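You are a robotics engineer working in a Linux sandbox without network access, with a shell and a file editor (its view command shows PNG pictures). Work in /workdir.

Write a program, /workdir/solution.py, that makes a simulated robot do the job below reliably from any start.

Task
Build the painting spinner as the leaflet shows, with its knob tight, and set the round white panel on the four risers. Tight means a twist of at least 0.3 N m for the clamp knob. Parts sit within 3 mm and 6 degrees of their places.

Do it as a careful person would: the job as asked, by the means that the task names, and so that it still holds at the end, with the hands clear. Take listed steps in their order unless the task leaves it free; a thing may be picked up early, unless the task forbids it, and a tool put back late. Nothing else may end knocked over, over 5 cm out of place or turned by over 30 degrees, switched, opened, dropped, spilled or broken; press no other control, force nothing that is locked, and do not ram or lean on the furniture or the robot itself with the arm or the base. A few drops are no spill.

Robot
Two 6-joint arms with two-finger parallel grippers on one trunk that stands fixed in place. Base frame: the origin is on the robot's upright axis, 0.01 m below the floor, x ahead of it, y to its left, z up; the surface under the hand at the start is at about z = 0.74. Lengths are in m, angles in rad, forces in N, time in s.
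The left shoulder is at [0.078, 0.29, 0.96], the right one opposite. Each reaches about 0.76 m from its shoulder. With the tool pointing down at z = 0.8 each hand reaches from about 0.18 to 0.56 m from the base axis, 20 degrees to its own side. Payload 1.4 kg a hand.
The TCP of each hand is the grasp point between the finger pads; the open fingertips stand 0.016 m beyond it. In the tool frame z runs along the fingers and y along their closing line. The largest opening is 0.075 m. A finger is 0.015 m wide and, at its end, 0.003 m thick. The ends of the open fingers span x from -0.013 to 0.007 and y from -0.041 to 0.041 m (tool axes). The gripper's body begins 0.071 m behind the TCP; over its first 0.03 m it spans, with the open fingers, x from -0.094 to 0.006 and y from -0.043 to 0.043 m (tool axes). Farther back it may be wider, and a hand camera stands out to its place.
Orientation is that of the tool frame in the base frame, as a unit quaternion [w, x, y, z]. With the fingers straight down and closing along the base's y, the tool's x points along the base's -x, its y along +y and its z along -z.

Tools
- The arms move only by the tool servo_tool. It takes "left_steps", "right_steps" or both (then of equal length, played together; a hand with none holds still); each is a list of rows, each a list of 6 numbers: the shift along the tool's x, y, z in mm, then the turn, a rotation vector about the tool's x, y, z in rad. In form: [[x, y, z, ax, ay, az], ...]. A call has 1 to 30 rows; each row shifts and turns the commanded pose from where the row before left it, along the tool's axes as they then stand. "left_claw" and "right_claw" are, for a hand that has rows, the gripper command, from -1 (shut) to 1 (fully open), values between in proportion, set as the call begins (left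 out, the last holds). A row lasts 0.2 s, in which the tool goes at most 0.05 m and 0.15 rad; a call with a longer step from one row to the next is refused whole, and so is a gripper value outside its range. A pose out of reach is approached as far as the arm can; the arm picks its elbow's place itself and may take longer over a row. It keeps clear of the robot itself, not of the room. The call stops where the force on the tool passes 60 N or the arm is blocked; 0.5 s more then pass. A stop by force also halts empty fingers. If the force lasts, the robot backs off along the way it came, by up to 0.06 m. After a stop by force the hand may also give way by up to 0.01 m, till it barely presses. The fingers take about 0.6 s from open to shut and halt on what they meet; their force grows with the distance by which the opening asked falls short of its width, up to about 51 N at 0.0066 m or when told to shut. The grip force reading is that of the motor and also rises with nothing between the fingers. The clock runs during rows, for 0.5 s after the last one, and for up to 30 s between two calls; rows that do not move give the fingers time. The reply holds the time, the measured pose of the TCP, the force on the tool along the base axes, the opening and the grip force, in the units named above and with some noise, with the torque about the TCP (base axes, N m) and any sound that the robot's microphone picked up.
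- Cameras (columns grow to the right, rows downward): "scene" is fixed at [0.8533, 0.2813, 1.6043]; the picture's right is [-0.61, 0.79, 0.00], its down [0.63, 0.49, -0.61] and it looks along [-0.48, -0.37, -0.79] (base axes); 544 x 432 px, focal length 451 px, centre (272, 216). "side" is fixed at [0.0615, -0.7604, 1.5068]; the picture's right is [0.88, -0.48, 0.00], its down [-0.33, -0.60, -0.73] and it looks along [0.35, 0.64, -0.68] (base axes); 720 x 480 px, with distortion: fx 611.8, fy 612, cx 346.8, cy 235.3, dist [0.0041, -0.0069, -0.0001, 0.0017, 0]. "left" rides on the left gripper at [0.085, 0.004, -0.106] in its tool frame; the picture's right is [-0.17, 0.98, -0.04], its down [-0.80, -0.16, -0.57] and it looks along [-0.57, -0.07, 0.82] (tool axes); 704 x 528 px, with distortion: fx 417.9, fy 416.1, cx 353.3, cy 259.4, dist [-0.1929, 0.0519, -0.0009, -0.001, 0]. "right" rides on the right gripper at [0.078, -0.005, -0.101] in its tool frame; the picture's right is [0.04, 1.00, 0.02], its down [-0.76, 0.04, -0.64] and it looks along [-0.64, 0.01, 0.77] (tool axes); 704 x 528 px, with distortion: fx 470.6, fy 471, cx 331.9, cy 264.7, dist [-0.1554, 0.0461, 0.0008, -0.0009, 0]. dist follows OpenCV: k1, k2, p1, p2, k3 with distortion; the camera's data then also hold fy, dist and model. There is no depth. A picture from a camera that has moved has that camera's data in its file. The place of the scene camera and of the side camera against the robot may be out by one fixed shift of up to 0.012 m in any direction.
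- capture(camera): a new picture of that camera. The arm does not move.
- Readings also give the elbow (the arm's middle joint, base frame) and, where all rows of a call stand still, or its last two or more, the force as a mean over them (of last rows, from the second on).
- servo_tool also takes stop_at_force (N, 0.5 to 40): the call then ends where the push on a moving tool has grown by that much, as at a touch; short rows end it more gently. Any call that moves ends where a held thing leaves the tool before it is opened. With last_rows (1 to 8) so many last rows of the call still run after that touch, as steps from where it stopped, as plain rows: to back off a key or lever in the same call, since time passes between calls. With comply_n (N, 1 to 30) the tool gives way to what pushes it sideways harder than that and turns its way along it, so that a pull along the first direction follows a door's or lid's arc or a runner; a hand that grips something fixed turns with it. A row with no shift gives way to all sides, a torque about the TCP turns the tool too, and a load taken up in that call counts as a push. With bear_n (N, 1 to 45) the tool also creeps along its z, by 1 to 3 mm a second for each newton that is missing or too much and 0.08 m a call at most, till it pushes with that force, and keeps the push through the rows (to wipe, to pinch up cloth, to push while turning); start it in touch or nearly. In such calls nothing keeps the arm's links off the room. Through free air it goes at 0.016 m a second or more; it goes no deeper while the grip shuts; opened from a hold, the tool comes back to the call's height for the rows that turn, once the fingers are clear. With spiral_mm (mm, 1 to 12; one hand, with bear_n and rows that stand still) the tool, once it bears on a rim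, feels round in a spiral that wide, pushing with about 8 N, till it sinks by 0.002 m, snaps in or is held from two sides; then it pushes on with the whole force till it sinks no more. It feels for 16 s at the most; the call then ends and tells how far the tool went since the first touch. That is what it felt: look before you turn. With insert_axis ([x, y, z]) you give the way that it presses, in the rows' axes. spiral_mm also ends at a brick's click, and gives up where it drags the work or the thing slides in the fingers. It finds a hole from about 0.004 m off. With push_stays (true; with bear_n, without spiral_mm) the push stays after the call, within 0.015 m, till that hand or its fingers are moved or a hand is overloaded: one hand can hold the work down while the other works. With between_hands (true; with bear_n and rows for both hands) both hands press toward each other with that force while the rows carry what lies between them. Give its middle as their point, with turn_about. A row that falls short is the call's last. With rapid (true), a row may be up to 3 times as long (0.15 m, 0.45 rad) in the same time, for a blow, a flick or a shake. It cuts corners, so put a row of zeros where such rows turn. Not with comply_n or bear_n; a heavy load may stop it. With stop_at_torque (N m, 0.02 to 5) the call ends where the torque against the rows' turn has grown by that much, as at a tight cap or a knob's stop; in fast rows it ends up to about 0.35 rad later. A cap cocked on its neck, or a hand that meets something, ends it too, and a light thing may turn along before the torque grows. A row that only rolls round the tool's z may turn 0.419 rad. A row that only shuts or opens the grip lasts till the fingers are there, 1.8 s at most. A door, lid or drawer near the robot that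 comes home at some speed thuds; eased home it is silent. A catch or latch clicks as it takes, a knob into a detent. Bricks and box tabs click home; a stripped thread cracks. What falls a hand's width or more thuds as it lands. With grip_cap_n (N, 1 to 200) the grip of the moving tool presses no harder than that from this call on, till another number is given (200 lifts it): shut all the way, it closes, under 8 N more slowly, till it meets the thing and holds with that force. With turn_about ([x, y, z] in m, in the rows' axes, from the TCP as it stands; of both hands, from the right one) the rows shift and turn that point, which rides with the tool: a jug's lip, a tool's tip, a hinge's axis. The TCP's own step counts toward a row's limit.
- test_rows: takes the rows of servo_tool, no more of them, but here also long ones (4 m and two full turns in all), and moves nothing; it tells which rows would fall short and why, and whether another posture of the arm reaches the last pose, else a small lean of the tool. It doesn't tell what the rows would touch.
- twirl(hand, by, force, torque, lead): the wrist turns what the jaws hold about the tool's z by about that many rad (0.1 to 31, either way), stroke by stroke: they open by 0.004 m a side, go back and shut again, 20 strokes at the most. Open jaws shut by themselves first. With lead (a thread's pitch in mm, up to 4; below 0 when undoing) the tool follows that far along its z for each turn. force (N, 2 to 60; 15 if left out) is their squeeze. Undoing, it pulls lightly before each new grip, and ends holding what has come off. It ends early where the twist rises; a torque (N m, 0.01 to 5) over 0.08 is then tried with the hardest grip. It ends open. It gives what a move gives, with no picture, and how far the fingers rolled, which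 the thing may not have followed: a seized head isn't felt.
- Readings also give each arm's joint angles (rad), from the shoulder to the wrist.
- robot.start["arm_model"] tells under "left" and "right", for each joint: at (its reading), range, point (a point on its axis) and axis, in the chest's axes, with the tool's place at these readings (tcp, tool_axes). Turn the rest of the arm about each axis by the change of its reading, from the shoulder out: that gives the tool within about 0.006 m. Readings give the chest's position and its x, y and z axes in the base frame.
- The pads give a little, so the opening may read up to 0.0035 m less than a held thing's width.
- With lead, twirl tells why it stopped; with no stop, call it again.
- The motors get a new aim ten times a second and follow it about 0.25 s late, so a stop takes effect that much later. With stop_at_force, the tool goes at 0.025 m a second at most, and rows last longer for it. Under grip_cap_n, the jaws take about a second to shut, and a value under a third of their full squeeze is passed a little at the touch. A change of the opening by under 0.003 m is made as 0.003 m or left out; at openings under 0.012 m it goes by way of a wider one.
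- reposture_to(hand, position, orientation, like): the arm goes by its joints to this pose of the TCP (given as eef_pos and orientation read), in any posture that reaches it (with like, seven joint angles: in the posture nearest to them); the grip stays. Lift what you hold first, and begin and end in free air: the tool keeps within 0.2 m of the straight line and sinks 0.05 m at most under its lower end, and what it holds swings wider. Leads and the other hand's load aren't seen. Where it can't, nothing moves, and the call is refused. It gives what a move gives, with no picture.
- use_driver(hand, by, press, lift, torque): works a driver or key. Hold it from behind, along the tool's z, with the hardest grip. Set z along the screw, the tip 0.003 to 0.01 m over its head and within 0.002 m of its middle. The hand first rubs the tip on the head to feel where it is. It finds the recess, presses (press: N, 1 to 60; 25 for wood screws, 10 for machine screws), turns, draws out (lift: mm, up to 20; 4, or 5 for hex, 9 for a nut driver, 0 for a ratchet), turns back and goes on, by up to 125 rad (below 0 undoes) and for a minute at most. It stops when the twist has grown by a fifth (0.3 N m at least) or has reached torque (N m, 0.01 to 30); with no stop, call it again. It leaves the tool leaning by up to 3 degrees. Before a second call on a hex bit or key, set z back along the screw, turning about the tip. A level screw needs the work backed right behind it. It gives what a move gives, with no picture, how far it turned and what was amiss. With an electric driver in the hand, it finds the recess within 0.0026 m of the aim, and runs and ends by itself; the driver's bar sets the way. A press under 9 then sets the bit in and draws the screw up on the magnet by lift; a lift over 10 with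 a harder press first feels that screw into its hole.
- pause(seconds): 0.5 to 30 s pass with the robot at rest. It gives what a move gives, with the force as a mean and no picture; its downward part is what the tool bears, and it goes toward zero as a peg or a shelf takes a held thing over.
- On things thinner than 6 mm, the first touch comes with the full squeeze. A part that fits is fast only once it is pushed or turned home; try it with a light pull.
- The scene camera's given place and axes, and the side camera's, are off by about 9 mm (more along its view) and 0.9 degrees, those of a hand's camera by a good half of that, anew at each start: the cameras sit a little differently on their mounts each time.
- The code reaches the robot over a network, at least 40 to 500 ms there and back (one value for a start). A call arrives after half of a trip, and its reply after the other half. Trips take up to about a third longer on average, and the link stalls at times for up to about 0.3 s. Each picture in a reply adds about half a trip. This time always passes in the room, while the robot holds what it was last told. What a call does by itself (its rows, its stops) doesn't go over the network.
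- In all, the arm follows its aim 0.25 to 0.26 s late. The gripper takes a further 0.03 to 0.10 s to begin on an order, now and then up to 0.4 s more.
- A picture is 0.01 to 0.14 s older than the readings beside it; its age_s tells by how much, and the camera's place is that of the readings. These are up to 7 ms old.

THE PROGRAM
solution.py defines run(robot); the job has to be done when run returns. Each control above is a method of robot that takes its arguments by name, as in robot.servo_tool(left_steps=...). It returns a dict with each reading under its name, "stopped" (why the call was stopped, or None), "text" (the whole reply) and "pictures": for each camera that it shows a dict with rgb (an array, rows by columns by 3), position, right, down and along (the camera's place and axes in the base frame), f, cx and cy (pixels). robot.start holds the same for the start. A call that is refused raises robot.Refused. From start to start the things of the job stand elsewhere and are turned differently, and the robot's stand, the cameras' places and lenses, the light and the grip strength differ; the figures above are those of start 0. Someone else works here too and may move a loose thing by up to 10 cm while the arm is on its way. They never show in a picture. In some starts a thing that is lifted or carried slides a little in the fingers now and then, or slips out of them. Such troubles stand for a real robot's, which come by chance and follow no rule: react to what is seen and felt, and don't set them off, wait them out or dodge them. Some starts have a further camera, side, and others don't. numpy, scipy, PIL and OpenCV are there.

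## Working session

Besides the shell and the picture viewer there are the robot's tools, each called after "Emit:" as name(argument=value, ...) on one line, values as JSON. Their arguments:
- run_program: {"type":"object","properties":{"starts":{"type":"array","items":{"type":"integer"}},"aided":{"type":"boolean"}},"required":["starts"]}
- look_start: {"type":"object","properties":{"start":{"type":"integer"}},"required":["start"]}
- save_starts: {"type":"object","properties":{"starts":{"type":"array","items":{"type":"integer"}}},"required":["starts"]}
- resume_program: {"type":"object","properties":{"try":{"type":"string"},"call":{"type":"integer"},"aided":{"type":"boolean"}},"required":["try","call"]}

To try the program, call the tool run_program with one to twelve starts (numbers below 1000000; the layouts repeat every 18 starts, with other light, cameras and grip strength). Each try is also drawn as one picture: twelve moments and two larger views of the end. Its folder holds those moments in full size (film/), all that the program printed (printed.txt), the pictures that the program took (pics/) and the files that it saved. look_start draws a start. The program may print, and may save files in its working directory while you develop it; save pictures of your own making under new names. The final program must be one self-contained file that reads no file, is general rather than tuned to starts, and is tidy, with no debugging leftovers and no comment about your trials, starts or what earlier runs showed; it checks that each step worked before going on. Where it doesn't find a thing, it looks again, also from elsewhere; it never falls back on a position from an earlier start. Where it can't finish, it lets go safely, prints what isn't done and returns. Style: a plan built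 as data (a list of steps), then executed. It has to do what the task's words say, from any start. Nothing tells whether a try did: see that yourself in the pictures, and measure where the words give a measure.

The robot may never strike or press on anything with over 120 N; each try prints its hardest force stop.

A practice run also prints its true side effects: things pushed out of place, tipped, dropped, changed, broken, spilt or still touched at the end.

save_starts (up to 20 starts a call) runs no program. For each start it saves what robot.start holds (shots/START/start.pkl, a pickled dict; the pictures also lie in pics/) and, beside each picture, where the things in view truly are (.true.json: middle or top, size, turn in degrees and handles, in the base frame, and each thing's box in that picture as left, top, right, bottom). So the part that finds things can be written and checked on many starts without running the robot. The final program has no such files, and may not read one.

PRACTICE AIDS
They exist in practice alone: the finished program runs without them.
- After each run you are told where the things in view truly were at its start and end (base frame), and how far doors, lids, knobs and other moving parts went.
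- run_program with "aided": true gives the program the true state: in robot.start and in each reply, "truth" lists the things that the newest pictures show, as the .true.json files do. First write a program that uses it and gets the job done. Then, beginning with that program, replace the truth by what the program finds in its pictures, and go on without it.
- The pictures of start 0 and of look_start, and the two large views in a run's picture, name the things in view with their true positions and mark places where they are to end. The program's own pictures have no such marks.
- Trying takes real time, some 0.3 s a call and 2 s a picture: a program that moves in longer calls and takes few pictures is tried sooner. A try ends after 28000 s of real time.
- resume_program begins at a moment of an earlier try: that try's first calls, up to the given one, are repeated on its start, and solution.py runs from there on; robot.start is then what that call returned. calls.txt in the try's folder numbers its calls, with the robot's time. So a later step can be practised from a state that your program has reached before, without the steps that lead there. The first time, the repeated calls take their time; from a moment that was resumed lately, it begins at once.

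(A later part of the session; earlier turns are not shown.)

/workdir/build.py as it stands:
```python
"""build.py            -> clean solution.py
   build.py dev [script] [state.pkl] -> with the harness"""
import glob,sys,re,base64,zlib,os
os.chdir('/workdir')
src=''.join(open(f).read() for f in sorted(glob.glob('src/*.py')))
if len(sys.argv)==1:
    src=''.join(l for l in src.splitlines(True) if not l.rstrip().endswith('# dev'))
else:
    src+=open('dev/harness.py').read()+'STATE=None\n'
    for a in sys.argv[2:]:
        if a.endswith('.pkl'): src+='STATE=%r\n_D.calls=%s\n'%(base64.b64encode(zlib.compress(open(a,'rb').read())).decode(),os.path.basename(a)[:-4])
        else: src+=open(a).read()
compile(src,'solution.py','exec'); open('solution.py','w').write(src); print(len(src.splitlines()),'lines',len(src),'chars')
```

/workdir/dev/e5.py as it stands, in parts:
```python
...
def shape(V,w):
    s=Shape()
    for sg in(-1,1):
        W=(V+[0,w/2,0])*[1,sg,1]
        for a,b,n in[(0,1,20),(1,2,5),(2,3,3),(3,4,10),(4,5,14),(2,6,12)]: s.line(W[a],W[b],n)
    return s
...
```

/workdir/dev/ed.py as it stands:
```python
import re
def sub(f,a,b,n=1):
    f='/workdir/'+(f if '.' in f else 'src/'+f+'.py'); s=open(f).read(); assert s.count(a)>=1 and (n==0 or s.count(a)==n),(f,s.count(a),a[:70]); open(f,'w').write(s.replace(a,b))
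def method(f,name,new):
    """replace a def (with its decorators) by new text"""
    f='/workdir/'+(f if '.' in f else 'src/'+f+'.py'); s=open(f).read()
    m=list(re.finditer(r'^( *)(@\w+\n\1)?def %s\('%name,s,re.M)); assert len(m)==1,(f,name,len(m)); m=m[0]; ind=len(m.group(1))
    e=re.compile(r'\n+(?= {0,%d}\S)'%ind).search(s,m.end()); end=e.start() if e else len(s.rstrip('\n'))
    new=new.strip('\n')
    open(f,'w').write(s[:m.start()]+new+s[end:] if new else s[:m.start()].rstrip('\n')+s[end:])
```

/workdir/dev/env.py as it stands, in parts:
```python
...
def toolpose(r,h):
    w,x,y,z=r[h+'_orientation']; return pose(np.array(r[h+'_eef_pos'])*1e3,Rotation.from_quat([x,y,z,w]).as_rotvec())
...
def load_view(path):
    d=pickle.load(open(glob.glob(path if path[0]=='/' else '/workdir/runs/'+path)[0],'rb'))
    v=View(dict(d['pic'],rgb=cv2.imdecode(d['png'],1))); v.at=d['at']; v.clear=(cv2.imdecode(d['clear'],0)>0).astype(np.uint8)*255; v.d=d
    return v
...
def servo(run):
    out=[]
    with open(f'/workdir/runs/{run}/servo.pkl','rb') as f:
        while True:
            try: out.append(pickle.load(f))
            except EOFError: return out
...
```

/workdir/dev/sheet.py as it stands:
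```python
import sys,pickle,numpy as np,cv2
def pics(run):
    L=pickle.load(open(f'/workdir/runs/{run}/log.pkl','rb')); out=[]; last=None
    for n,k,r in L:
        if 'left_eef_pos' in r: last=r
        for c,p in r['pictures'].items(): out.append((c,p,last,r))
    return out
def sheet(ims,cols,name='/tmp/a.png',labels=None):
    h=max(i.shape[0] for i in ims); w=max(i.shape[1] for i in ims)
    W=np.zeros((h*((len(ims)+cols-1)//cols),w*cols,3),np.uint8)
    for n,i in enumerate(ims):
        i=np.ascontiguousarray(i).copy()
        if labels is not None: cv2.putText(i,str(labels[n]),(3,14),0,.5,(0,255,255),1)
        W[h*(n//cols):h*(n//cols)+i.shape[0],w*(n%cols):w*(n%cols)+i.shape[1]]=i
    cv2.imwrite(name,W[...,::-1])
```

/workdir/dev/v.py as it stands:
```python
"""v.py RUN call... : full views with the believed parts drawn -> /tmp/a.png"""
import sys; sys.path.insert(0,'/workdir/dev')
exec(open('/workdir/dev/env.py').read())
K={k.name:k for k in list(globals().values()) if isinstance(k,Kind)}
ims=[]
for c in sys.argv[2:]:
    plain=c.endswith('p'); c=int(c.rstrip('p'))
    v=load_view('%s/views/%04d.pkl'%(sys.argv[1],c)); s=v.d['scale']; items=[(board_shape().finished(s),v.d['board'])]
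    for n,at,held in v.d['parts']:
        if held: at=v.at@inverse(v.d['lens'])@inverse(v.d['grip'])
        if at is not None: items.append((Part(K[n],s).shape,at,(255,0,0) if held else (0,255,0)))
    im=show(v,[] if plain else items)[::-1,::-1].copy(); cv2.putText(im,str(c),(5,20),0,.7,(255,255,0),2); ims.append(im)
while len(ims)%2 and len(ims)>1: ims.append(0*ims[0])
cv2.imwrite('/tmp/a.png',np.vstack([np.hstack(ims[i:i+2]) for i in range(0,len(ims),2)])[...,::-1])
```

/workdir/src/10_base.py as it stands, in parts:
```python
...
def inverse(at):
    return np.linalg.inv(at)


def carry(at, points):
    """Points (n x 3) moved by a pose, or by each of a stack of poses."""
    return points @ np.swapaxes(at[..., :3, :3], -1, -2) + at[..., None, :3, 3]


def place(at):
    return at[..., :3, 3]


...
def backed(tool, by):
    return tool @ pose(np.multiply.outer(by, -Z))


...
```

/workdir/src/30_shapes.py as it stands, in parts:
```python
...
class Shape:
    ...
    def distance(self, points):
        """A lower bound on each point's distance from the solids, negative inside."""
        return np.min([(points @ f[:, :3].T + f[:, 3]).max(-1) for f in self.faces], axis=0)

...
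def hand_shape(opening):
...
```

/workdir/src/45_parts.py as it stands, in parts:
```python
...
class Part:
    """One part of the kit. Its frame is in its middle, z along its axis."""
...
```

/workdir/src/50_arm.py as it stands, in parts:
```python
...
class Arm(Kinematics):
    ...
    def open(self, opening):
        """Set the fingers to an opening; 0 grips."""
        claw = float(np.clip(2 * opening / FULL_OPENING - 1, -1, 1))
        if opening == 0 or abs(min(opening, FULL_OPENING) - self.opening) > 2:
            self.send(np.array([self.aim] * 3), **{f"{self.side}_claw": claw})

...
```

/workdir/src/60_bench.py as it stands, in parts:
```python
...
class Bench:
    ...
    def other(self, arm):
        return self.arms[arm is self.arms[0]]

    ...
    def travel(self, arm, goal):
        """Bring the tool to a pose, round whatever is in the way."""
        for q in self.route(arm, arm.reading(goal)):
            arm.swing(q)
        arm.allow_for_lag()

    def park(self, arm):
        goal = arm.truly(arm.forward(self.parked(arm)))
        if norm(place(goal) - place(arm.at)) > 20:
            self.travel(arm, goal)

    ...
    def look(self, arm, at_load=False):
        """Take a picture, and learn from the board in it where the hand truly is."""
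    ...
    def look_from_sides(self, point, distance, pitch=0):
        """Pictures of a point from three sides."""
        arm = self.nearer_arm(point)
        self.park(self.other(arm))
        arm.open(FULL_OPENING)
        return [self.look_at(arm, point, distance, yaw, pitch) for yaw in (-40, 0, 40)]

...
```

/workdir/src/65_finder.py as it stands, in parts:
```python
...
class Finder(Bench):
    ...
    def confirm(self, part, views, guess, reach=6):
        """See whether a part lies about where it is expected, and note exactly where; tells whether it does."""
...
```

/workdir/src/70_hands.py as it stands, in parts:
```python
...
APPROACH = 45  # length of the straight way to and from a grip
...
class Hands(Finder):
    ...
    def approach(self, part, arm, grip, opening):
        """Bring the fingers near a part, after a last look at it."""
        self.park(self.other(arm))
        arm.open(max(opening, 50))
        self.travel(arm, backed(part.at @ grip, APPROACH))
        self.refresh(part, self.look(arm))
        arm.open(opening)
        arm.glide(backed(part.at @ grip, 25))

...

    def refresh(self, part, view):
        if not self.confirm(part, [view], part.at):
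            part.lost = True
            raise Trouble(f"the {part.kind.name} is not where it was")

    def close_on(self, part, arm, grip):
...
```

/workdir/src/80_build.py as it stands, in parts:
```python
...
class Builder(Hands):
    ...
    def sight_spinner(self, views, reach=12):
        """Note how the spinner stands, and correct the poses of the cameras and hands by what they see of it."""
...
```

```bash
cd /workdir && cat > /tmp/e.py <<'EOF'
exec(open('/workdir/dev/ed.py').read())
sub('70_hands','''        """Bring the fingers near a part, after a last look at it."""
        self.park(self.other(arm))
        arm.open(max(opening, 50))
        self.travel(arm, backed(part.at @ grip, APPROACH))
        self.refresh(part, self.look(arm))
''','''        """Bring the fingers near a part after a last look at it, which comes earlier if the part will be hidden."""
        hidden = not part.fitted and self.hidden(arm, part, part.at, grip) > .6 / (1 + self.unrest)
        if hidden:
            self.refresh(part, self.look_from_sides(place(part.at), 260 + part.shape.size))
        self.park(self.other(arm))
        arm.open(max(opening, 50))
        self.travel(arm, backed(part.at @ grip, APPROACH))
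        view = self.look(arm)
        if not hidden:
            self.refresh(part, [view])
''')
sub('70_hands','''    def refresh(self, part, view):
        if not self.confirm(part, [view], part.at):''','''    def refresh(self, part, views):
        if not self.confirm(part, views, part.at):''')
sub('80_build','''    def refresh(self, part, view):
        if part.fitted:
            self.sight_spinner([view])
        else:
            super().refresh(part, view)''','''    def refresh(self, part, views):
        if part.fitted:
            self.sight_spinner(views)
        else:
            super().refresh(part, views)''')
EOF
python /tmp/e.py; grep -n "refresh" src/*.py; python - <<'EOF'
import pickle,glob
last=None
for f in sorted(glob.glob('/workdir/runs/043_start210/views/*.pkl')):
    d=pickle.load(open(f,'rb'))
    if last is None: print(d.keys())
    t=d.get('truth') or []
    for x in (t.values() if isinstance(t,dict) else t):
        if 'round' in str(x.get('name','')):
            p=x.get('middle') or x.get('top')
            if p!=last: print(f[-8:],p)
            last=p
    last = last or 0
EOF
python build.py dev runs/043_start210/states/631.pkl
```

```text
src/70_hands.py:256:            self.refresh(part, self.look_from_sides(place(part.at), 260 + part.shape.size))
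src/70_hands.py:262:            self.refresh(part, [view])
src/70_hands.py:272:    def refresh(self, part, views):
src/80_build.py:127:    def refresh(self, part, views):
src/80_build.py:131:            super().refresh(part, views)
dict_keys(['pic', 'png', 'at', 'clear', 'board', 'scale', 'side', 'lens', 'read', 'grip', 'parts'])
2708 lines 301490 chars
```

Emit:
resume_program(try="043_start210", call=631, aided=true)

```text
start 210: the program ran to its end; ended at 1632 s after 246 calls; force stops 0; side effects: none; picture: runs/044_start210/film.png
truly, at the start (base frame, m): spacer collar middle [0.717, 0.229, 0.763], turned -59.0 degrees; ball bearing middle [0.638, 0.329, 0.746], turned -24.0 degrees; drip shield middle [0.414, 0.188, 0.755], turned 143.0 degrees; spinner hub middle [0.47, 0.259, 0.784], turned 178.0 degrees; wide washer middle [0.557, 0.176, 0.77], turned -98.0 degrees; spinner arm middle [0.586, 0.024, 0.762], turned -14.0 degrees; spinner arm middle [0.561, 0.116, 0.762], turned 174.0 degrees; panel riser middle [0.446, -0.215, 0.783], turned -33.0 degrees; panel riser middle [0.498, -0.219, 0.783], turned 110.0 degrees; panel riser middle [0.549, -0.224, 0.783], turned 168.0 degrees; panel riser middle [0.601, -0.228, 0.783], turned 67.0 degrees; round painting panel middle [0.555, -0.345, 0.812], turned -82.0 degrees; clamp knob middle [0.502, 0.199, 0.763], turned -45.0 degrees
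truly, at the end (base frame, m): spacer collar middle [0.574, -0.084, 0.785], turned 31.0 degrees; ball bearing middle [0.574, -0.084, 0.798], turned -60.0 degrees; drip shield middle [0.574, -0.084, 0.808], turned -130.0 degrees; spinner hub middle [0.575, -0.084, 0.842], turned 167.0 degrees; wide washer middle [0.575, -0.084, 0.863], turned 162.0 degrees; spinner arm middle [0.575, -0.084, 0.855], turned 168.0 degrees; spinner arm middle [0.575, -0.084, 0.855], turned -102.0 degrees; panel riser middle [0.477, -0.064, 0.875], turned 35.0 degrees; panel riser middle [0.554, -0.181, 0.876], turned 115.0 degrees; panel riser middle [0.672, -0.104, 0.875], turned -133.0 degrees; panel riser middle [0.595, 0.014, 0.875], turned -35.0 degrees; round painting panel middle [0.573, -0.083, 0.892], turned -79.0 degrees; clamp knob middle [0.575, -0.084, 0.873], turned 126.0 degrees; spinner work board middle [0.561, -0.088, 0.773], turned -95.0 degrees; spinner foot middle [0.575, -0.084, 0.796], turned -93.0 degrees
```

```bash
cd /workdir; cat runs/044_start210/printed.txt; W=170 dev/tr 044_start210 0 9999 "tie\|CHECKP\| foot \|rotor\|sink" | head -50; echo; W=200 dev/tr 043_start206 0 9999 "tie\|CHECKP\|rotor\|sink" | grep -n "fo(\| foot " | awk '{print}' | cut -c1-170 | head -70
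```

```text
631 restored [-.1 .3 0. 0. 0. -0.]
631 restored [.1 -.1 .1 0. 0 -0.]
631 spin 60.00 right 1.67
642 take riser right 6.64 lean 24.02 24.00
650 fit#1 confirm riser sc .71 n260 [605. -239.9 783.] tilt .0 [.53 -1.03 0.] [.71]
661 gripped 23.00 24.44 [.18 .32 -1.14 0. 0. 0.]
663 fit#2 held riser sc -.07 n12 [605.2 -239.9 819.9] tilt 23.8 [-3.72 -.03 -12.25 -.01 24.01 .01]
669 fit#3 held riser sc .63 n82 [533. -191.7 909.3] tilt .3 [-.65 .19 -1.69 -.02 .13 .01]
669 lined [-1.68 -2.5 34.11] ri(529 -181 909 y136 t0) fo(570 -87 796 y-95 t0) hu(570 -88 842 y-24 t0)
673 hover [-.32 .21 15.52] 10.34 ri(531 -180 891 y135 t0) fo(570 -87 796 y-95 t0)
681 fit#4 seated riser sc .58 n174 [534.9 -189. 875.4] tilt .4 [.11 -.27 .15 -.33 -.11 0.] ['ri(531 -179 875 y135 t0)']
681 spin 60.00 right 1.67
695 take riser right 3.20 lean 7.98 8.00
698 fit#5 confirm riser sc .69 n74 [553.4 -233.9 782.9] tilt .0 [.42 .11 0.] [.69]
708 gripped 23.00 24.44 [-1.6 .8 -.74 0 .01 -.02]
710 fit#6 held riser sc .50 n34 [563.2 -238.6 799.8] tilt 3.9 [1.43 .25 .22 .37 .12 -.05]
715 fit#7 held riser sc .49 n85 [497.2 -156.5 905.5] tilt 2.6 [.29 -.18 -.6 .53 -.13 -.08]
715 lined [-.27 -5.49 30.33] ri(493 -147 905 y96 t3) fo(575 -84 796 y-93 t0) hu(575 -84 842 y34 t1)
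719 hover [-.53 .06 12.97] 10.34 ri(492 -140 887 y94 t1) fo(575 -84 796 y-93 t0)
727 fit#8 seated riser sc .62 n196 [497.2 -150.2 875.] tilt .4 [.19 .21 -.23 .36 -.19 0.] ['ri(493 -140 875 y94 t0)']
727 spin 60.00 right 1.76
741 take riser right .82 lean 15.97 16.00
744 fit#9 confirm riser sc .68 n91 [502. -227. 782.9] tilt .0 [.64 2.08 .01] [.68]
749 gripped 22.90 24.44 [.13 .03 .13 0. 0 0.]
751 fit#10 held riser sc .67 n51 [503.6 -227.8 804.9] tilt .3 [.8 .24 -.7 .16 .34 -.05]
756 fit#11 held riser sc .55 n82 [480.3 -99.5 907.2] tilt .6 [.22 -.05 -.44 .11 -.3 -.03]
756 lined [-.74 1.12 31.97] ri(476 -90 907 y40 t0) fo(575 -84 796 y-93 t0) hu(575 -84 842 y93 t0)
762 hover [.21 -.08 13.74] 10.34 ri(476 -90 890 y41 t0) fo(575 -84 796 y-93 t0)
772 fit#12 seated riser sc .60 n194 [480.9 -98.9 875.4] tilt .2 [.12 .11 .16 -.15 -.07 0.] ['ri(476 -90 875 y41 t0)']
772 spin 60.00 right 1.71
785 take riser right 1.09 lean 24.00 24.00
788 fit#13 confirm riser sc .69 n99 [450.5 -224.7 782.8] tilt .0 [.26 -.26 -.03] [.69]
793 gripped 22.90 24.44 [-.39 -.14 -.81 0. 0. -0.]
795 fit#14 held riser sc .67 n56 [450. -224.5 807.2] tilt .4 [-.14 .18 0 -.06 .11 .03]
800 fit#15 held riser sc .59 n88 [489.6 -46.6 908.3] tilt .3 [.15 -.03 .04 .32 .46 -.15]
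800 lined [-.42 4.83 33.09] ri(485 -36 908 y18 t0) fo(575 -84 796 y-93 t0) hu(575 -84 842 y153 t0)
806 hover [-1.03 -1.24 12.08] 10.34 ri(484 -43 886 y20 t0) fo(575 -84 796 y-93 t0)
814 fit#16 seated riser sc .55 n186 [490.6 -50.3 875.2] tilt .2 [.04 .05 .04 -.03 .16 0.] ['ri(486 -40 876 y20 t0)']
822 fit#17 seated riser sc .70 n243 [490.9 -49.4 875.] tilt .4 [.17 .17 -.18 .4 -.15 -0.] ['ri(486 -40 876 y20 t0)']
822 fit#18 seated riser sc .66 n249 [534.8 -182.9 875.2] tilt .5 [.15 .37 -.05 .35 -.33 -0.] ['ri(531 -173 875 y101 t0)']
822 fit#19 seated riser sc .61 n208 [668.5 -139.4 875.5] tilt .4 [-.26 -.21 .29 -.38 -.14 0.] ['ri(664 -128 875 y-147 t0)']
822 fit#20 seated riser sc .61 n208 [625. -5.4 875.3] tilt .2 [.15 .16 .14 .19 -.02 0.] ['ri(619 5 875 y-49 t0)']
822 spin 15.00 right 1.39
842 fit#21 confirm panel sc .76 n563 [558.5 -355.6 812.5] tilt .1 [.14 .25 -.01] [.76]
842 take panel 1.03 4.50 ro(555 -345 812 y-82 t0)
845 fit#22 confirm panel sc .71 n59 [569.5 -350.7 812.4] tilt .2 [11. 4.96 -.11] [.53]
850 panel held 10.80 ro(559 -347 845 y-82 t5) [562.17 -358.12 846.1] 4.34
856 fit#23 panel panel sc .57 n332 [578.9 -94.4 918.1] tilt 7.3 [1.39 -1.97 -1.94 -.03 .37 -0.] ['ro(572 -82 919 y-78 t7)' 'hu(575 -84 842 y167 t1)']
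862 hover ro(575 -82 917 y-78 t6) hu(575 -84 842 y167 t1)
868 down ro(575 -81 900 y-78 t6) hu(575 -84 842 y168 t1)

1:43 fit#1 confirm foot sc .71 n1489 [511.5 -129.8 792.5] tilt .1 [.01 .01 .13] [.71]
30:88 foot .62 542 [.12 -.52 1.]
32:88 lined [2. 3.24 82.05] co(510 -122 860 y72 t179) fo(508 -125 789 y-89 t0) hu(551 344 757 y-22 t76)
33:92 hover [.39 -.3 64.8] 60.24 co(508 -125 843 y72 t179) fo(508 -125 789 y-89 t0)
34:105 foot .57 747 [.07 .34 1.23]
40:122 foot .66 558 [-.74 .78 1.18]
42:122 lined [-1.56 1.26 70.95] be(507 -124 861 y79 t0) fo(508 -125 789 y-89 t0) hu(551 344 757 y-22 t76)
43:126 hover [-.15 -.13 45.95] 45.41 be(509 -124 834 y80 t1) fo(508 -125 789 y-89 t0)
44:138 foot .56 801 [.89 .33 .95]
50:154 foot .63 791 [-.91 -.93 1.39]
52:154 lined [-1.02 1.79 55.46] sh(508 -123 856 y89 t0) fo(508 -125 789 y-89 t0) hu(551 344 757 y-22 t76)
53:158 hover [.2 .47 38.92] 34.29 sh(508 -125 840 y89 t0) fo(508 -125 789 y-89 t0)
54:171 foot .61 740 [2.58 -.72 .8]
68:217 foot .63 828 [-.03 -1.37 .24]
70:217 lined [-2.03 -2.26 49.96] hu(508 -129 884 y-20 t1) fo(510 -127 789 y-89 t0) hu(508 -129 884 y-20 t1)
71:223 hover [-.56 .06 26.93] 25.02 hu(510 -127 860 y-19 t0) fo(510 -127 789 y-89 t0)
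72:235 foot .73 328 [-.46 .55 1.1]
78:252 foot .76 362 [.41 -1.39 .25]
80:252 lined [-1.43 4.59 44.83] ar(510 -122 892 y162 t1) fo(510 -127 789 y-89 t0) hu(510 -127 834 y-19 t0)
81:257 hover [.67 -.04 25.96] 22.24 ar(512 -128 872 y160 t0) fo(510 -127 789 y-89 t0)
82:269 foot .75 355 [-.25 .73 .82]
88:287 foot .78 355 [-.01 .32 .75]
90:287 lined [.15 -1.47 35.07] ar(510 -129 882 y-110 t179) fo(510 -127 789 y-89 t0) hu(510 -127 834 y-20 t0)
91:291 hover [.15 .09 21.25] 15.76 ar(510 -127 868 y-110 t180) fo(510 -127 789 y-89 t0)
92:302 hopped (0, 4) [.28 3.02 9.19] [.4 -2.7 4.5] ar(511 -125 860 y-110 t177) fo(510 -126 789 y-89 t0)
93:308 hopped (0, -4) [.09 1.91 5.82] [-1.8 -.1 -.2] ar(510 -125 857 y-110 t176) fo(510 -126 789 y-89 t0)
94:314 foot .73 335 [-.09 .13 .81]
96:314 lined [.07 1.49 7.2] ar(510 -125 854 y-110 t176) fo(510 -126 789 y-89 t0) hu(510 -126 834 y-20 t0)
98:319 hopped (3, 5) [1.08 2.63 1.1] [0. -2. 5.7] ar(512 -125 854 y-111 t175) fo(511 -126 789 y-89 t0)
99:322 foot .75 318 [.81 .77 .84]
101:322 lined [.69 1.07 7.91] ar(512 -125 855 y-111 t174) fo(511 -126 789 y-89 t0) hu(511 -125 834 y-20 t0)
103:327 hopped (-3, -5) [2.86 2.56 .35] [-3. -1.7 2.6] ar(514 -122 854 y-110 t174) fo(514 -123 789 y-88 t0)
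104:329 foot .75 319 [3.3 2.33 .78]
106:329 lined [-.22 .56 7.64] ar(514 -122 854 y-110 t174) fo(514 -123 789 y-88 t0) hu(514 -123 834 y-20 t0)
108:334 hopped (3, -5) [.8 1.11 .26] [-1.5 -.7 4.] ar(515 -122 855 y-110 t174) fo(514 -122 789 y-88 t0)
109:336 foot .75 315 [.02 .68 .71]
111:336 lined [.72 .61 7.71] ar(515 -122 855 y-110 t174) fo(514 -122 789 y-88 t0) hu(514 -122 834 y-20 t0)
113:341 hopped (-3, 5) [1. .97 -.91] [1.4 -1.2 5.8] ar(515 -122 855 y-110 t173) fo(514 -122 789 y-88 t0)
114:343 foot .75 310 [-.11 .11 .81]
116:343 lined [.63 .1 7.99] ar(515 -122 855 y-110 t173) fo(514 -122 789 y-88 t0) hu(514 -122 834 y-20 t0)
118:348 hopped (0, 6) [.47 -.06 -1.22] [2.4 -1.3 7.] ar(515 -122 847 y-110 t179) fo(514 -122 789 y-88 t0)
119:350 foot .64 306 [.06 .69 1.12]
121:350 lined [.46 -.18 -.08] ar(515 -122 847 y-110 t179) fo(514 -122 789 y-88 t0) hu(514 -123 834 y-20 t1)
123:354 foot .62 303 [.06 -.26 .95]
129:371 foot .58 170 [-.12 -1.82 .29]
131:371 lined [1.19 .24 34.08] wa(516 -121 888 y74 t2) fo(514 -122 789 y-88 t0) hu(514 -122 834 y-20 t0)
132:376 hover [.63 -.07 12.53] 9.27 wa(516 -121 867 y74 t1) fo(514 -122 789 y-88 t0)
133:385 foot .56 167 [.12 .18 .07]
147:424 foot .68 281 [.96 1.13 .37]
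149:424 lined [-3.09 -.8 32.78] kn(512 -122 896 y-125 t0) fo(514 -122 789 y-88 t0) hu(515 -122 834 y-20 t0)
199:549 foot .67 510 [-4.07 5.09 .43]
205:567 foot .73 315 [-.01 .5 .65]
207:567 lined [1.94 -.24 29.69] ri(425 -74 897 y54 t0) fo(511 -117 789 y-90 t0) hu(510 -118 834 y-27 t0)
208:571 hover [.5 .1 14.7] 10.19 ri(423 -73 883 y54 t0) fo(511 -117 789 y-90 t0)
209:580 foot .73 342 [.2 -.69 .45]
215:598 foot .66 180 [-.49 .3 .51]
217:598 lined [-.42 -2.13 26.58] ri(467 -207 893 y59 t1) fo(511 -117 789 y-90 t0) hu(510 -117 834 y-27 t0)
218:603 hover [-.66 .18 13.46] 10.19 ri(466 -203 880 y59 t0) fo(511 -117 789 y-90 t0)
219:607 blocked [1.04 2.74 4.72] ri(468 -202 873 y59 t1) fo(511 -117 789 y-90 t0)
220:608 wiggled [1.34 2.93 4.72] [1.2 -.4 7.5] ri(469 -202 872 y59 t2) fo(511 -117 789 y-90 t0)
221:611 foot .64 183 [.1 .02 .5]
223:611 lined [2.18 .22 29.86] ri(468 -204 897 y59 t1) fo(511 -117 789 y-90 t0) hu(511 -117 834 y-28 t0)
224:615 hover [.43 -.35 13.57] 10.19 ri(466 -203 881 y58 t0) fo(511 -117 789 y-90 t0)
225:623 foot .66 180 [-.03 -.08 .51]
228:628 foot .66 110 [.04 .56 .17]
229:636 foot .51 87 [-.04 -.18 .16]
234:652 foot .69 62 [.58 .4 .18]
236:652 lined [1.41 -1.76 32.02] ri(576 -192 898 y-96 t0) fo(511 -117 789 y-90 t0) hu(511 -117 834 y-49 t0)
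237:656 hover [.27 .23 16.03] 10.19 ri(575 -190 882 y-96 t1) fo(511 -117 789 y-90 t0)
238:664 foot .70 62 [.59 .15 .13]
```

View /workdir/runs/044_start210/film.png

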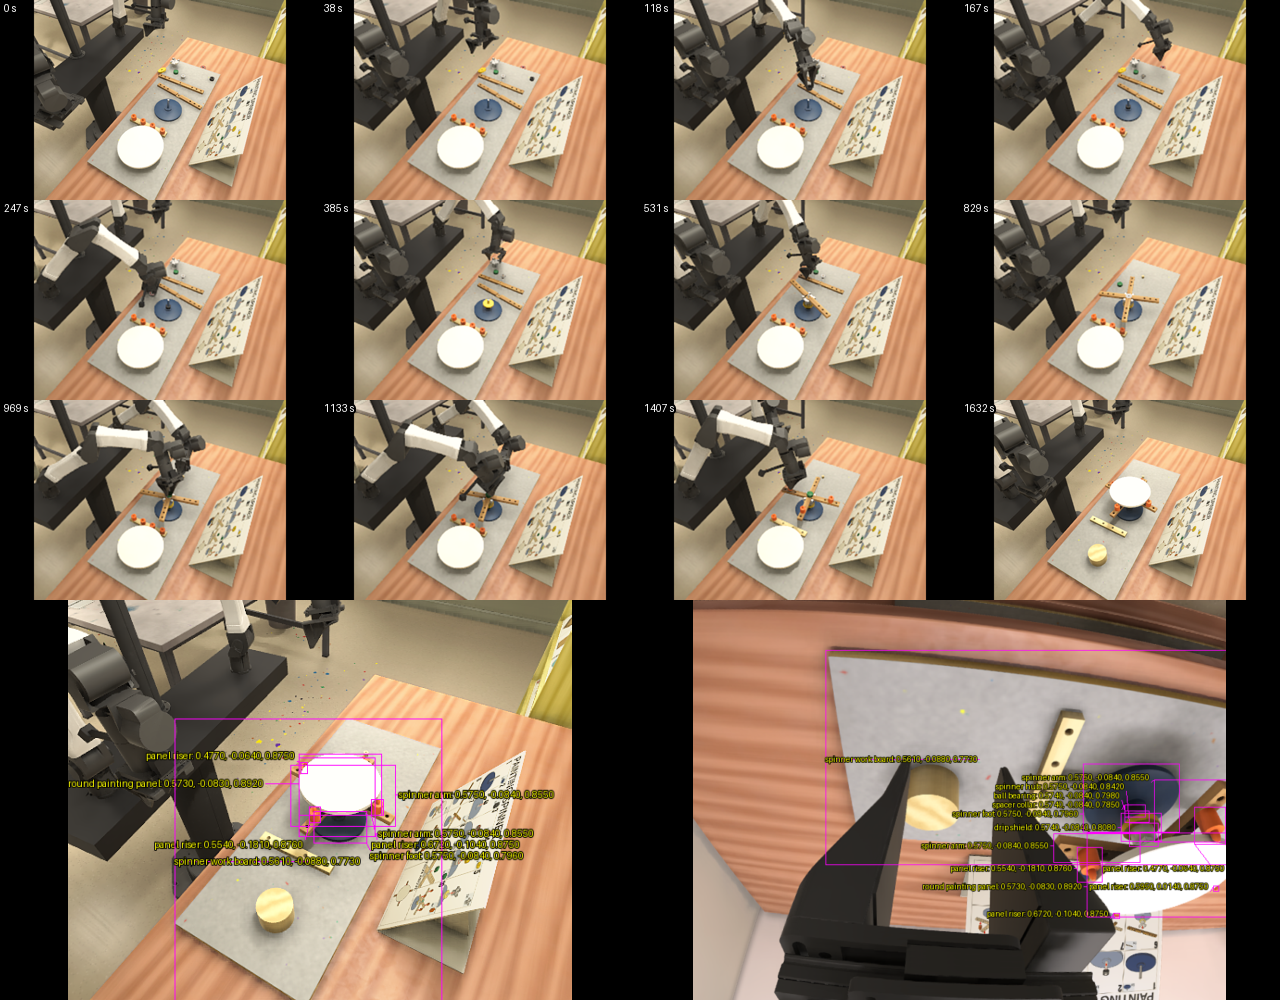

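```bash
cd /workdir && ls runs/044_start210/film; cat dev/sv.py; cd dev; python sv.py 044_start210 698 712; python v.py 044_start210 698 710
```

```text
00_0s.png
01_38s.png
02_118s.png
03_167s.png
04_247s.png
05_385s.png
06_531s.png
07_829s.png
08_969s.png
09_1133s.png
10_1407s.png
11_1632s.png
exec(open('/workdir/dev/env.py').read())
for c,k,r in servo(sys.argv[1]):
    if int(sys.argv[2])<=c<=int(sys.argv[3]):
        h='left' if 'left_steps' in k else 'right'
        print(c,r['time_s'],h[0],len(k[h+'_steps']),{a[-4:]:round(x,2) for a,x in k.items() if 'steps' not in a} or '','w',r['left_width'],r['right_width'],r[h+'_grasp_force'],(np.array(r[h+'_eef_pos'])*1e3).round().astype(int),r[h+'_ft_force'])
699 1297.3 r 3 {'claw': 0.19} w 0.0745 0.0445 0.1 [ 548 -232  840] [-1.9, 0.3, 0.1]
700 1298.6 r 3  w 0.0745 0.0445 0.0 [ 547 -232  818] [0.6, 0.0, 0.0]
701 1300.0 r 3  w 0.0745 0.0445 0.1 [ 544 -228  794] [4.2, -0.2, 5.6]
702 1301.2 r 2  w 0.0745 0.0445 0.1 [ 543 -227  792] [2.8, -0.8, 8.5]
703 1302.3 r 2  w 0.0745 0.0445 0.9 [ 543 -226  792] [1.2, -0.9, 8.4]
704 1303.4 r 2  w 0.0745 0.0445 0.2 [ 543 -227  791] [-1.7, -1.4, 9.3]
705 1304.5 r 2  w 0.0745 0.0446 1.1 [ 543 -226  791] [-3.0, -0.8, 9.6]
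706 1305.7 r 2  w 0.0745 0.0446 1.4 [ 544 -226  791] [-4.0, -1.7, 10.1]
707 1306.8 r 2  w 0.0745 0.0445 0.4 [ 545 -228  791] [0.2, 0.5, 13.3]
708 1308.4 r 3 {'claw': -1.0} w 0.0745 0.023 58.8 [ 548 -229  791] [-4.1, -1.3, 11.5]
709 1310.3 r 6  w 0.0745 0.023 59.3 [ 557 -232  809] [2.8, 0.7, 0.8]
711 1314.8 r 15  w 0.0745 0.023 59.3 [ 491 -147  985] [2.0, 1.1, 2.2]
712 1316.2 r 3  w 0.0745 0.023 58.7 [ 491 -147  915] [0.1, 0.5, 0.6]
```

View /tmp/a.png

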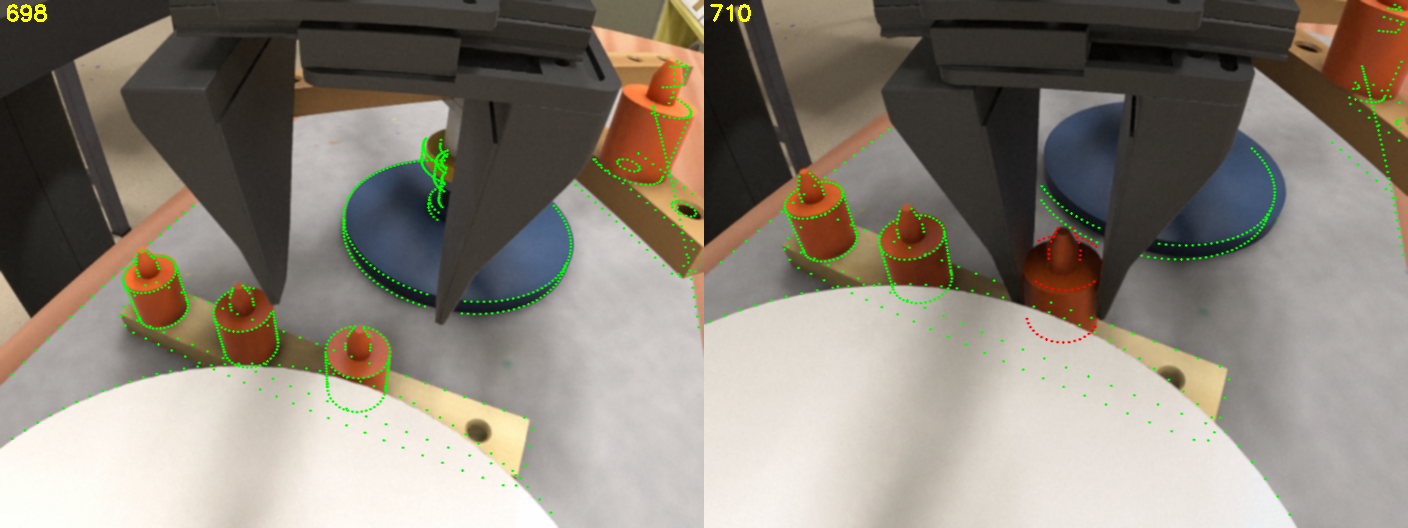

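```bash
cd /workdir && grep -n "def body_shape" -B3 -A40 src/*.py | cut -d- -f3- | head -90; grep -n "FINGER" src/30_shapes.py; cat dev/env.py
```

```text
FULL_OPENING = 75


src/30_shapes.py:213:def body_shape(opening):
    """The gripper without its fingers, with its camera and the camera's bracket."""
    half = max(46, opening / 2 + 23)
    shape = Shape().box((-102, -half, -100), (18, half, -65), outlined=False)
    shape.cone(35, -200, 35, -100, (-44, 0), outlined=False).box((-20, -7, -128), (84, 7, -112), outlined=False)
    return shape.solid(carry(pose((84, 0, -120), -40 * DEG * Y), grid(*[(-12, 12)] * 3)))


def throat_shape():
    """The space between the fingers, behind their ends."""
    shape = Shape(2)
    for x0, x1, _, z in FINGER_SECTIONS[1:]:
        shape.line((x0, -20, z), (x0, 20, z))
    return shape.solid(np.vstack([grid((x0, x1), (-20, 20), [z]) for x0, x1, _, z in FINGER_SECTIONS[1:]])).finished()


def hand_shape(opening):
    shape = body_shape(opening)
    for sign in (-1, 1):
        def spread(points):
            return (points + opening / 2 * Y) * [1, sign, 1]
        for a, b in FINGER_EDGES:
            shape.line(*spread(FINGER[[a, b]]))
        sections = [spread(grid((x0, x1), (0, thick), [z])) for x0, x1, thick, z in FINGER_SECTIONS]
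        shape.solid(np.vstack(sections[:2])).solid(np.vstack(sections[1:]))
    return shape.finished()

205:FINGER = np.array([[-44, 0, -39], [-8.2, 0, 14.6], [4.8, 0, 15.9], [6.1, 2.5, 15.5],
207:FINGER_EDGES = ((0, 1), (1, 2), (2, 3), (3, 4), (4, 5), (2, 6))
208:FINGER_SECTIONS = ((-7.5, 6, 2.6, 15.8), (-28.2, 8.8, 5.8, -15.2), (-62, 13, 22.2, -66))
224:    for x0, x1, _, z in FINGER_SECTIONS[1:]:
226:    return shape.solid(np.vstack([grid((x0, x1), (-20, 20), [z]) for x0, x1, _, z in FINGER_SECTIONS[1:]])).finished()
234:        for a, b in FINGER_EDGES:
235:            shape.line(*spread(FINGER[[a, b]]))
236:        sections = [spread(grid((x0, x1), (0, thick), [z])) for x0, x1, thick, z in FINGER_SECTIONS]
import glob,pickle,os,sys,time
sys.path.insert(0,'/workdir/dev')
for _f in sorted(glob.glob('/workdir/src/[1-8]*.py')): exec(compile(open(_f).read(),_f,'exec'))
from truths import truth,STARTS
from sheet import sheet
np.set_printoptions(precision=2,suppress=True,linewidth=200)
def start(s): return pickle.load(open(f'/workdir/shots/{s}/start.pkl','rb'))
def toolpose(r,h):
    w,x,y,z=r[h+'_orientation']; return pose(np.array(r[h+'_eef_pos'])*1e3,Rotation.from_quat([x,y,z,w]).as_rotvec())
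def show(v,items,z=1,mask=False):
    im=v.image*(.6+.4*v.clear[...,None]/255) +(1-v.clear[...,None]/255)*[0,0,50] if mask else v.image
    im=cv2.resize(im.clip(0,255).astype(np.uint8),None,fx=z,fy=z,interpolation=cv2.INTER_CUBIC)
    for it in items:
        for u in v.outline(it[0],it[1])[1]: cv2.circle(im,tuple(np.round(((u+.5)*z-.5)*16).astype(int)),11,it[2] if len(it)>2 else (0,255,0),-1,cv2.LINE_AA,4)
    return im
def zoom(v,items,p,mm=50,size=240):
    z=float(np.clip(size/(2*mm*v.focal[0]/norm(place(v.at)-p)),.5,6)); u=v.project(np.array(p)[None])[0]
    return cv2.getRectSubPix(show(v,items,z),(size,size),tuple(np.clip(u,0,[v.image.shape[1]-1,v.image.shape[0]-1])*z))[::-1,::-1]
def trace(*a): print(*a)
def trace_view(b,v,f,g): print(v.arm.side[0],'sc %.2f n%d'%(f.score,f.count),'chg %.1f %.2f'%(norm(g[:3]),norm(g[3:])/DEG),'trim %.1f %.2f'%(norm(v.arm.trim[:3]),norm(v.arm.trim[3:])/DEG),'s%.4f'%b.scale,place(b.board).round(1))
def load_state(path):
    import io
    u=pickle.Unpickler(open(glob.glob('/workdir/runs/'+path)[0],'rb')); u.persistent_load=lambda k:None if k in('robot','none') else globals()[k]
    b=u.load(); b.__dict__.setdefault('surveyed',True); b.put_board(b.board,b.scale)
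    for p in b.parts: p.shape=Part(p.kind,b.scale).shape; p.__dict__.setdefault('home',p.at if p.kind in(WASHER,RISER) and not p.fitted else None)
    for a in b.arms: a.body=body_shape(50).finished(); a.hands={}
    return b
def load_view(path):
    d=pickle.load(open(glob.glob(path if path[0]=='/' else '/workdir/runs/'+path)[0],'rb'))
    v=View(dict(d['pic'],rgb=cv2.imdecode(d['png'],1))); v.at=d['at']; v.clear=(cv2.imdecode(d['clear'],0)>0).astype(np.uint8)*255; v.d=d
    return v
def why(b,a,p,tool,op=None):
    poses=np.concatenate([raised(tool,[3,8]),backed(raised(tool,3),[20,APPROACH])]); h=a.hand(op or min(75,p.width+SPREAD)); read=a.reading(poses)
    wrist=carry(poses@inverse(read),a.bones(a.joints(read))[:,-3:])
    for n,s,at in [('board',b.board_shape,b.board),('room',b.room_shape,b.board)]+[(q.kind.name,q.shape,q.at) for q in b.parts if q is not p and q.at is not None]:
        g=h.apart(poses,s,at); w=s.distance(carry(inverse(at),wrist)).min(1)-42
        if min(g.min(),w.min())<8: print('  ',n,g,w)
    print('   trunk',h.apart(read,b.TRUNK,np.eye(4)))
SURVEYS=[1,3,6,8,9,12,13,14,16,25]
def survey_of(s,run='013',redo=False):
    d=f'/workdir/runs/{run}_start{s}'; b=load_state(f'{run}_start{s}/states/42.pkl'); vs=[load_view(f) for f in sorted(glob.glob(d+'/views/*.pkl'))]
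    T=pickle.load(open(d+'/truth.pkl','rb'))
    if redo:
        b.sightings=[]; b.surveyed=False; b.put_board(pose(place(b.board)+[10,5,5]),.96)
        for a in b.arms: a.errors=a.errors*0
        for v in vs*2:
            v.arm=b.arms[v.d['side']=='left']; v.read=v.d['read']; b.sightings=[x for x in b.sightings if x[1] is not v.read]; v.at=v.arm.truly(v.read)@v.arm.lens; b.register(v)
    r=np.array(sorted(t['centre'] for t in T if 'riser' in t['name']))*1e3; f=[t for t in T if 'foot' in t['name']][0]
    W=b.board@inverse(pose([f['centre'][0]*1e3,f['centre'][1]*1e3,f['foot_top_z'][0]*1e3],Z*heading(r[-1]-r[0])))
    for t in T: t['p']=carry(W,np.array([t['centre']])*1e3)[0]
    return b,vs,T,norm(r[-1]-r[0])/165
def servo(run):
    out=[]
    with open(f'/workdir/runs/{run}/servo.pkl','rb') as f:
        while True:
            try: out.append(pickle.load(f))
            except EOFError: return out
def why(b,a,p,grip,at=None):
    at=p.at if at is None else at; tool=at@grip
    poses=np.concatenate([raised(tool,[3,13,28]),backed(raised(tool,3),[20,APPROACH])]); h=a.hand(min(75,p.width(grip)+9)); read=a.reading(poses)
    wrist=carry(poses@inverse(read),a.bones(a.joints(read))[:,-3:]); out=[]
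    for n,s,w in [('board',b.board_shape,b.board),('room',b.room_shape,b.board)]+[(q.kind.name,q.shape,q.at) for q in b.parts if q is not p and q.at is not None]:
        g=h.apart(poses,s,w); ww=s.distance(carry(inverse(w),wrist)).min(1)-42; bb=a.body.apart(poses,s,w)
        if g.min()<2.5: out.append('%s hand%s'%(n,g.round()))
        if ww.min()<2.5: out.append('%s wrist%.0f'%(n,ww.min()))
        if bb.min()<4: out.append('%s body%.0f'%(n,bb.min()))
    t=h.apart(read,b.TRUNK,np.eye(4)).min()
    if t<3: out.append('trunk %.0f'%t)
    o=a.body.distance(carry(inverse(grip),p.shape.skin)).min()
    if o<4: out.append('own %.0f'%o)
    return '; '.join(out)
def explain(b,p,n=8):
    G,D=p.grips()
    for a in b.arms:
        s=b.strain(a,p.at@G,25); c=D[:,None]+s+4*np.abs((p.at@G)[...,2,1]); print(a.side,'reachable',np.isfinite(c).sum())
        for k in np.argsort(c,axis=None)[:n]:
            i=np.unravel_index(k,c.shape)
            if np.isfinite(c[i]): t=p.at@G[i]; print('  ',[int(x) for x in i],'c %.1f lean %.0f rel %.0f roll %.0f'%(c[i],180-tilt(t)/DEG,180-tilt(G[i])/DEG,np.arcsin(t[2,1])/DEG),'sq %.1f'%b.squeeze(a,p,p.at,G[i])[0],why(b,a,p,G[i]))
def top(b,size=520,extra=()):
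    im=np.full((int(size*.62),size,3),255,np.uint8); k=size/1350
    P=lambda p:np.c_[(700-p[:,1])*k,(850-p[:,0])*k].round().astype(np.int32)
    items=[(b.board_shape,b.board,(160,160,160)),(b.room_shape,b.board,(200,200,100)),(b.TRUNK,np.eye(4),(0,0,0))]+[(p.shape,p.at,(200,0,0) if 5<tilt(p.at)/DEG<175 else (0,0,200)) for p in b.parts]+[(*e,(0,160,0)) for e in extra]
    for s,at,c in items:
        for so in s.solids: cv2.polylines(im,[cv2.convexHull(P(carry(at,so)))],True,c,1,cv2.LINE_AA)
    for p in b.parts: cv2.putText(im,p.kind.name.split()[-1][0],tuple(P(place(p.at)[None])[0]+[6,-4]),0,.4,(0,0,0))
    for a in b.arms: cv2.circle(im,tuple(P(a.root[None])[0]),3,(0,0,0),-1); cv2.circle(im,tuple(P(a.root[None])[0]),int(600*k),(220,220,220),1)
    return im
def true_of(*a): return ''
```

```bash
cd /workdir/dev && cat > /tmp/t.py <<'EOF'
exec(open('/workdir/dev/env.py').read())
K={k.name:k for k in list(globals().values()) if isinstance(k,Kind)}
v=load_view('044_start210/views/0698.pkl'); d=v.d; s=d['scale']
corr=v.at@inverse(d['lens'])@inverse(d['read'])
hand=hand_shape(44.5)
for c,k,r in servo('044_start210'):
    if 700<=c<=709:
        t=corr@toolpose(r,'right')
        print(c,place(t),r['right_ft_force'],r['right_moment'], 'tool F',t[:3,:3].T@r['right_ft_force'],'M',t[:3,:3].T@r['right_moment'])
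        for n,at,held in d['parts']:
            sh=Part(K[n],s).shape
            pts=carry(inverse(t)@at,sh.skin); dd=hand.distance(pts)
            if dd.min()<25: print('    ',n,dd.min().round(1),pts[dd.argmin()])
EOF
OMP_NUM_THREADS=1 python /tmp/t.py
```

```text
700 [ 554.1  -240.35  820.03] [0.6, 0.0, 0.0] [0.0, 0.02, -0.01] tool F [ 0.1  -0.59 -0.01] M [-0.02 -0.    0.01]
     riser 14.3 [-15.82  37.87  28.76]
     riser 10.7 [ 1.68 11.56 26.27]
     panel 13.1 [20.71 21.29 -1.14]
701 [ 551.87 -236.21  795.62] [4.2, -0.2, 5.6] [0.4, 0.38, -0.03] tool F [ 0.11 -4.02 -5.73] M [-0.3  -0.46  0.07]
     riser 10.2 [-14.76  36.3    4.56]
     riser 8.6 [ -1.28 -13.66   1.87]
     washer 25.0 [-126.97  -43.71  -49.08]
     panel 12.1 [ 21.75  20.08 -25.56]
     clamp knob 24.3 [-126.33  -45.2   -52.04]
     spinner arm 11.4 [-96.75 -54.7  -53.56]
     spinner arm 11.0 [-83.19  47.1  -54.05]
     hub 18.1 [-110.28  -35.27  -46.88]
702 [ 550.72 -234.86  793.91] [2.8, -0.8, 8.5] [0.53, 0.47, 0.02] tool F [-0.07 -2.52 -8.62] M [-0.37 -0.6   0.03]
     riser 9.2 [-13.32  35.49   2.73]
     riser 7.7 [ -0.06 -14.54  -0.01]
     washer 24.5 [-126.51  -44.22  -49.28]
     panel 12.9 [ 22.74  19.05 -27.82]
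     clamp knob 23.9 [-125.92  -45.73  -52.24]
     spinner arm 10.9 [-96.39 -55.34 -54.12]
     spinner arm 10.0 [-82.45  46.4  -55.03]
     hub 17.7 [-109.76  -35.84  -47.32]
703 [ 549.99 -234.19  793.41] [1.2, -0.9, 8.4] [0.6, 0.42, 0.04] tool F [-0.19 -0.91 -8.48] M [-0.32 -0.66 -0.  ]
     riser 8.6 [-12.63  34.89   2.11]
     riser 7.1 [  0.63 -15.13  -0.66]
     washer 23.6 [-125.62  -44.72  -50.5 ]
     panel 13.6 [ 23.56  18.49 -28.32]
     clamp knob 23.0 [-125.01  -46.21  -53.46]
     spinner arm 9.8 [-95.48 -55.83 -55.23]
     spinner arm 9.1 [-81.52  45.91 -55.92]
     hub 16.5 [-108.87  -36.34  -48.45]
704 [ 550.23 -234.88  792.81] [-1.7, -1.4, 9.3] [0.68, 0.49, 0.04] tool F [-0.29  2.03 -9.34] M [-0.37 -0.75  0.01]
     riser 8.7 [-13.38  35.03   1.55]
     riser 7.1 [  5.29 -15.12  22.77]
     washer 24.4 [-126.4   -44.49  -51.12]
     panel 12.9 [ 22.83  18.54 -28.79]
     clamp knob 23.8 [-125.79  -45.99  -54.08]
     spinner arm 9.7 [-96.27 -55.66 -55.79]
     spinner arm 8.4 [-82.17  46.06 -56.6 ]
     hub 15.9 [-109.65  -36.13  -49.06]
705 [ 550.62 -234.66  792.91] [-3.0, -0.8, 9.6] [0.76, 0.45, 0.14] tool F [-1.15  3.17 -9.51] M [-0.33 -0.82 -0.1 ]
     riser 9.1 [-13.28  35.43   1.5 ]
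     riser 7.5 [  2.65 -14.79  23.35]
     washer 24.2 [-126.22  -44.51  -50.69]
     panel 13.0 [ 22.92  18.89 -28.81]
     clamp knob 23.6 [-125.61  -46.03  -53.65]
     spinner arm 9.6 [-96.07 -55.64 -55.35]
     spinner arm 8.4 [-82.16  46.1  -56.61]
     hub 16.3 [-109.48  -36.12  -48.69]
706 [ 551.02 -234.74  792.92] [-4.0, -1.7, 10.1] [0.72, 0.36, 0.21] tool F [ -0.5    4.31 -10.1 ] M [-0.26 -0.77 -0.18]
     riser 9.4 [-13.53  35.78   1.51]
     riser 7.8 [  2.48 -14.4   23.38]
     washer 24.1 [-126.1   -44.46  -51.04]
     panel 12.8 [ 22.8   19.34 -28.71]
     clamp knob 23.5 [-125.48  -45.97  -53.99]
     spinner arm 9.5 [-95.91 -55.51 -55.62]
     spinner arm 8.2 [-82.27  46.27 -56.8 ]
     hub 16.0 [-109.38  -36.02  -48.99]
707 [ 551.98 -236.1   792.62] [0.2, 0.5, 13.3] [0.97, 0.71, 0.1] tool F [ -2.37  -0.21 -13.1 ] M [-0.54 -1.08 -0.03]
     riser 10.1 [-15.12  36.48   1.3 ]
     riser 8.6 [  0.9  -13.62  23.35]
     panel 11.4 [ 21.33  20.02 -28.76]
     clamp knob 24.8 [-126.77  -45.58  -54.34]
     spinner arm 9.2 [-97.18 -55.07 -55.85]
     spinner arm 7.8 [-83.69  46.72 -57.24]
     hub 15.7 [-110.71  -35.59  -49.31]
708 [ 555.32 -236.86  793.04] [-4.1, -1.3, 11.5] [0.83, 0.28, 0.31] tool F [ -1.11   4.19 -11.49] M [-0.16 -0.87 -0.28]
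     riser 13.0 [-17.01  39.38   1.47]
     riser 8.1 [ 0.56 14.19 23.79]
     panel 9.9 [ 19.82  23.22 -28.3 ]
     spinner arm 10.0 [-97.35 -54.07 -55.05]
     spinner arm 7.6 [-85.53  47.91 -57.41]
     hub 16.2 [-111.22  -34.75  -48.75]
709 [ 564.04 -239.7   810.99] [2.8, 0.7, 0.8] [0.05, 0.04, 0.0] tool F [-0.24 -2.92 -0.64] M [-0.03 -0.06  0.01]
     riser 23.4 [-19.67  48.29  17.  ]
     riser 0.7 [-1.77 22.15 16.46]
     riser 23.3 [-52.05 -69.34 -42.52]
     panel 10.0 [ 18.41  30.96 -10.43]
     spinner arm 22.8 [-56.48 -67.09 -42.2 ]
     spinner arm 18.9 [-80.66  64.63 -46.11]
```

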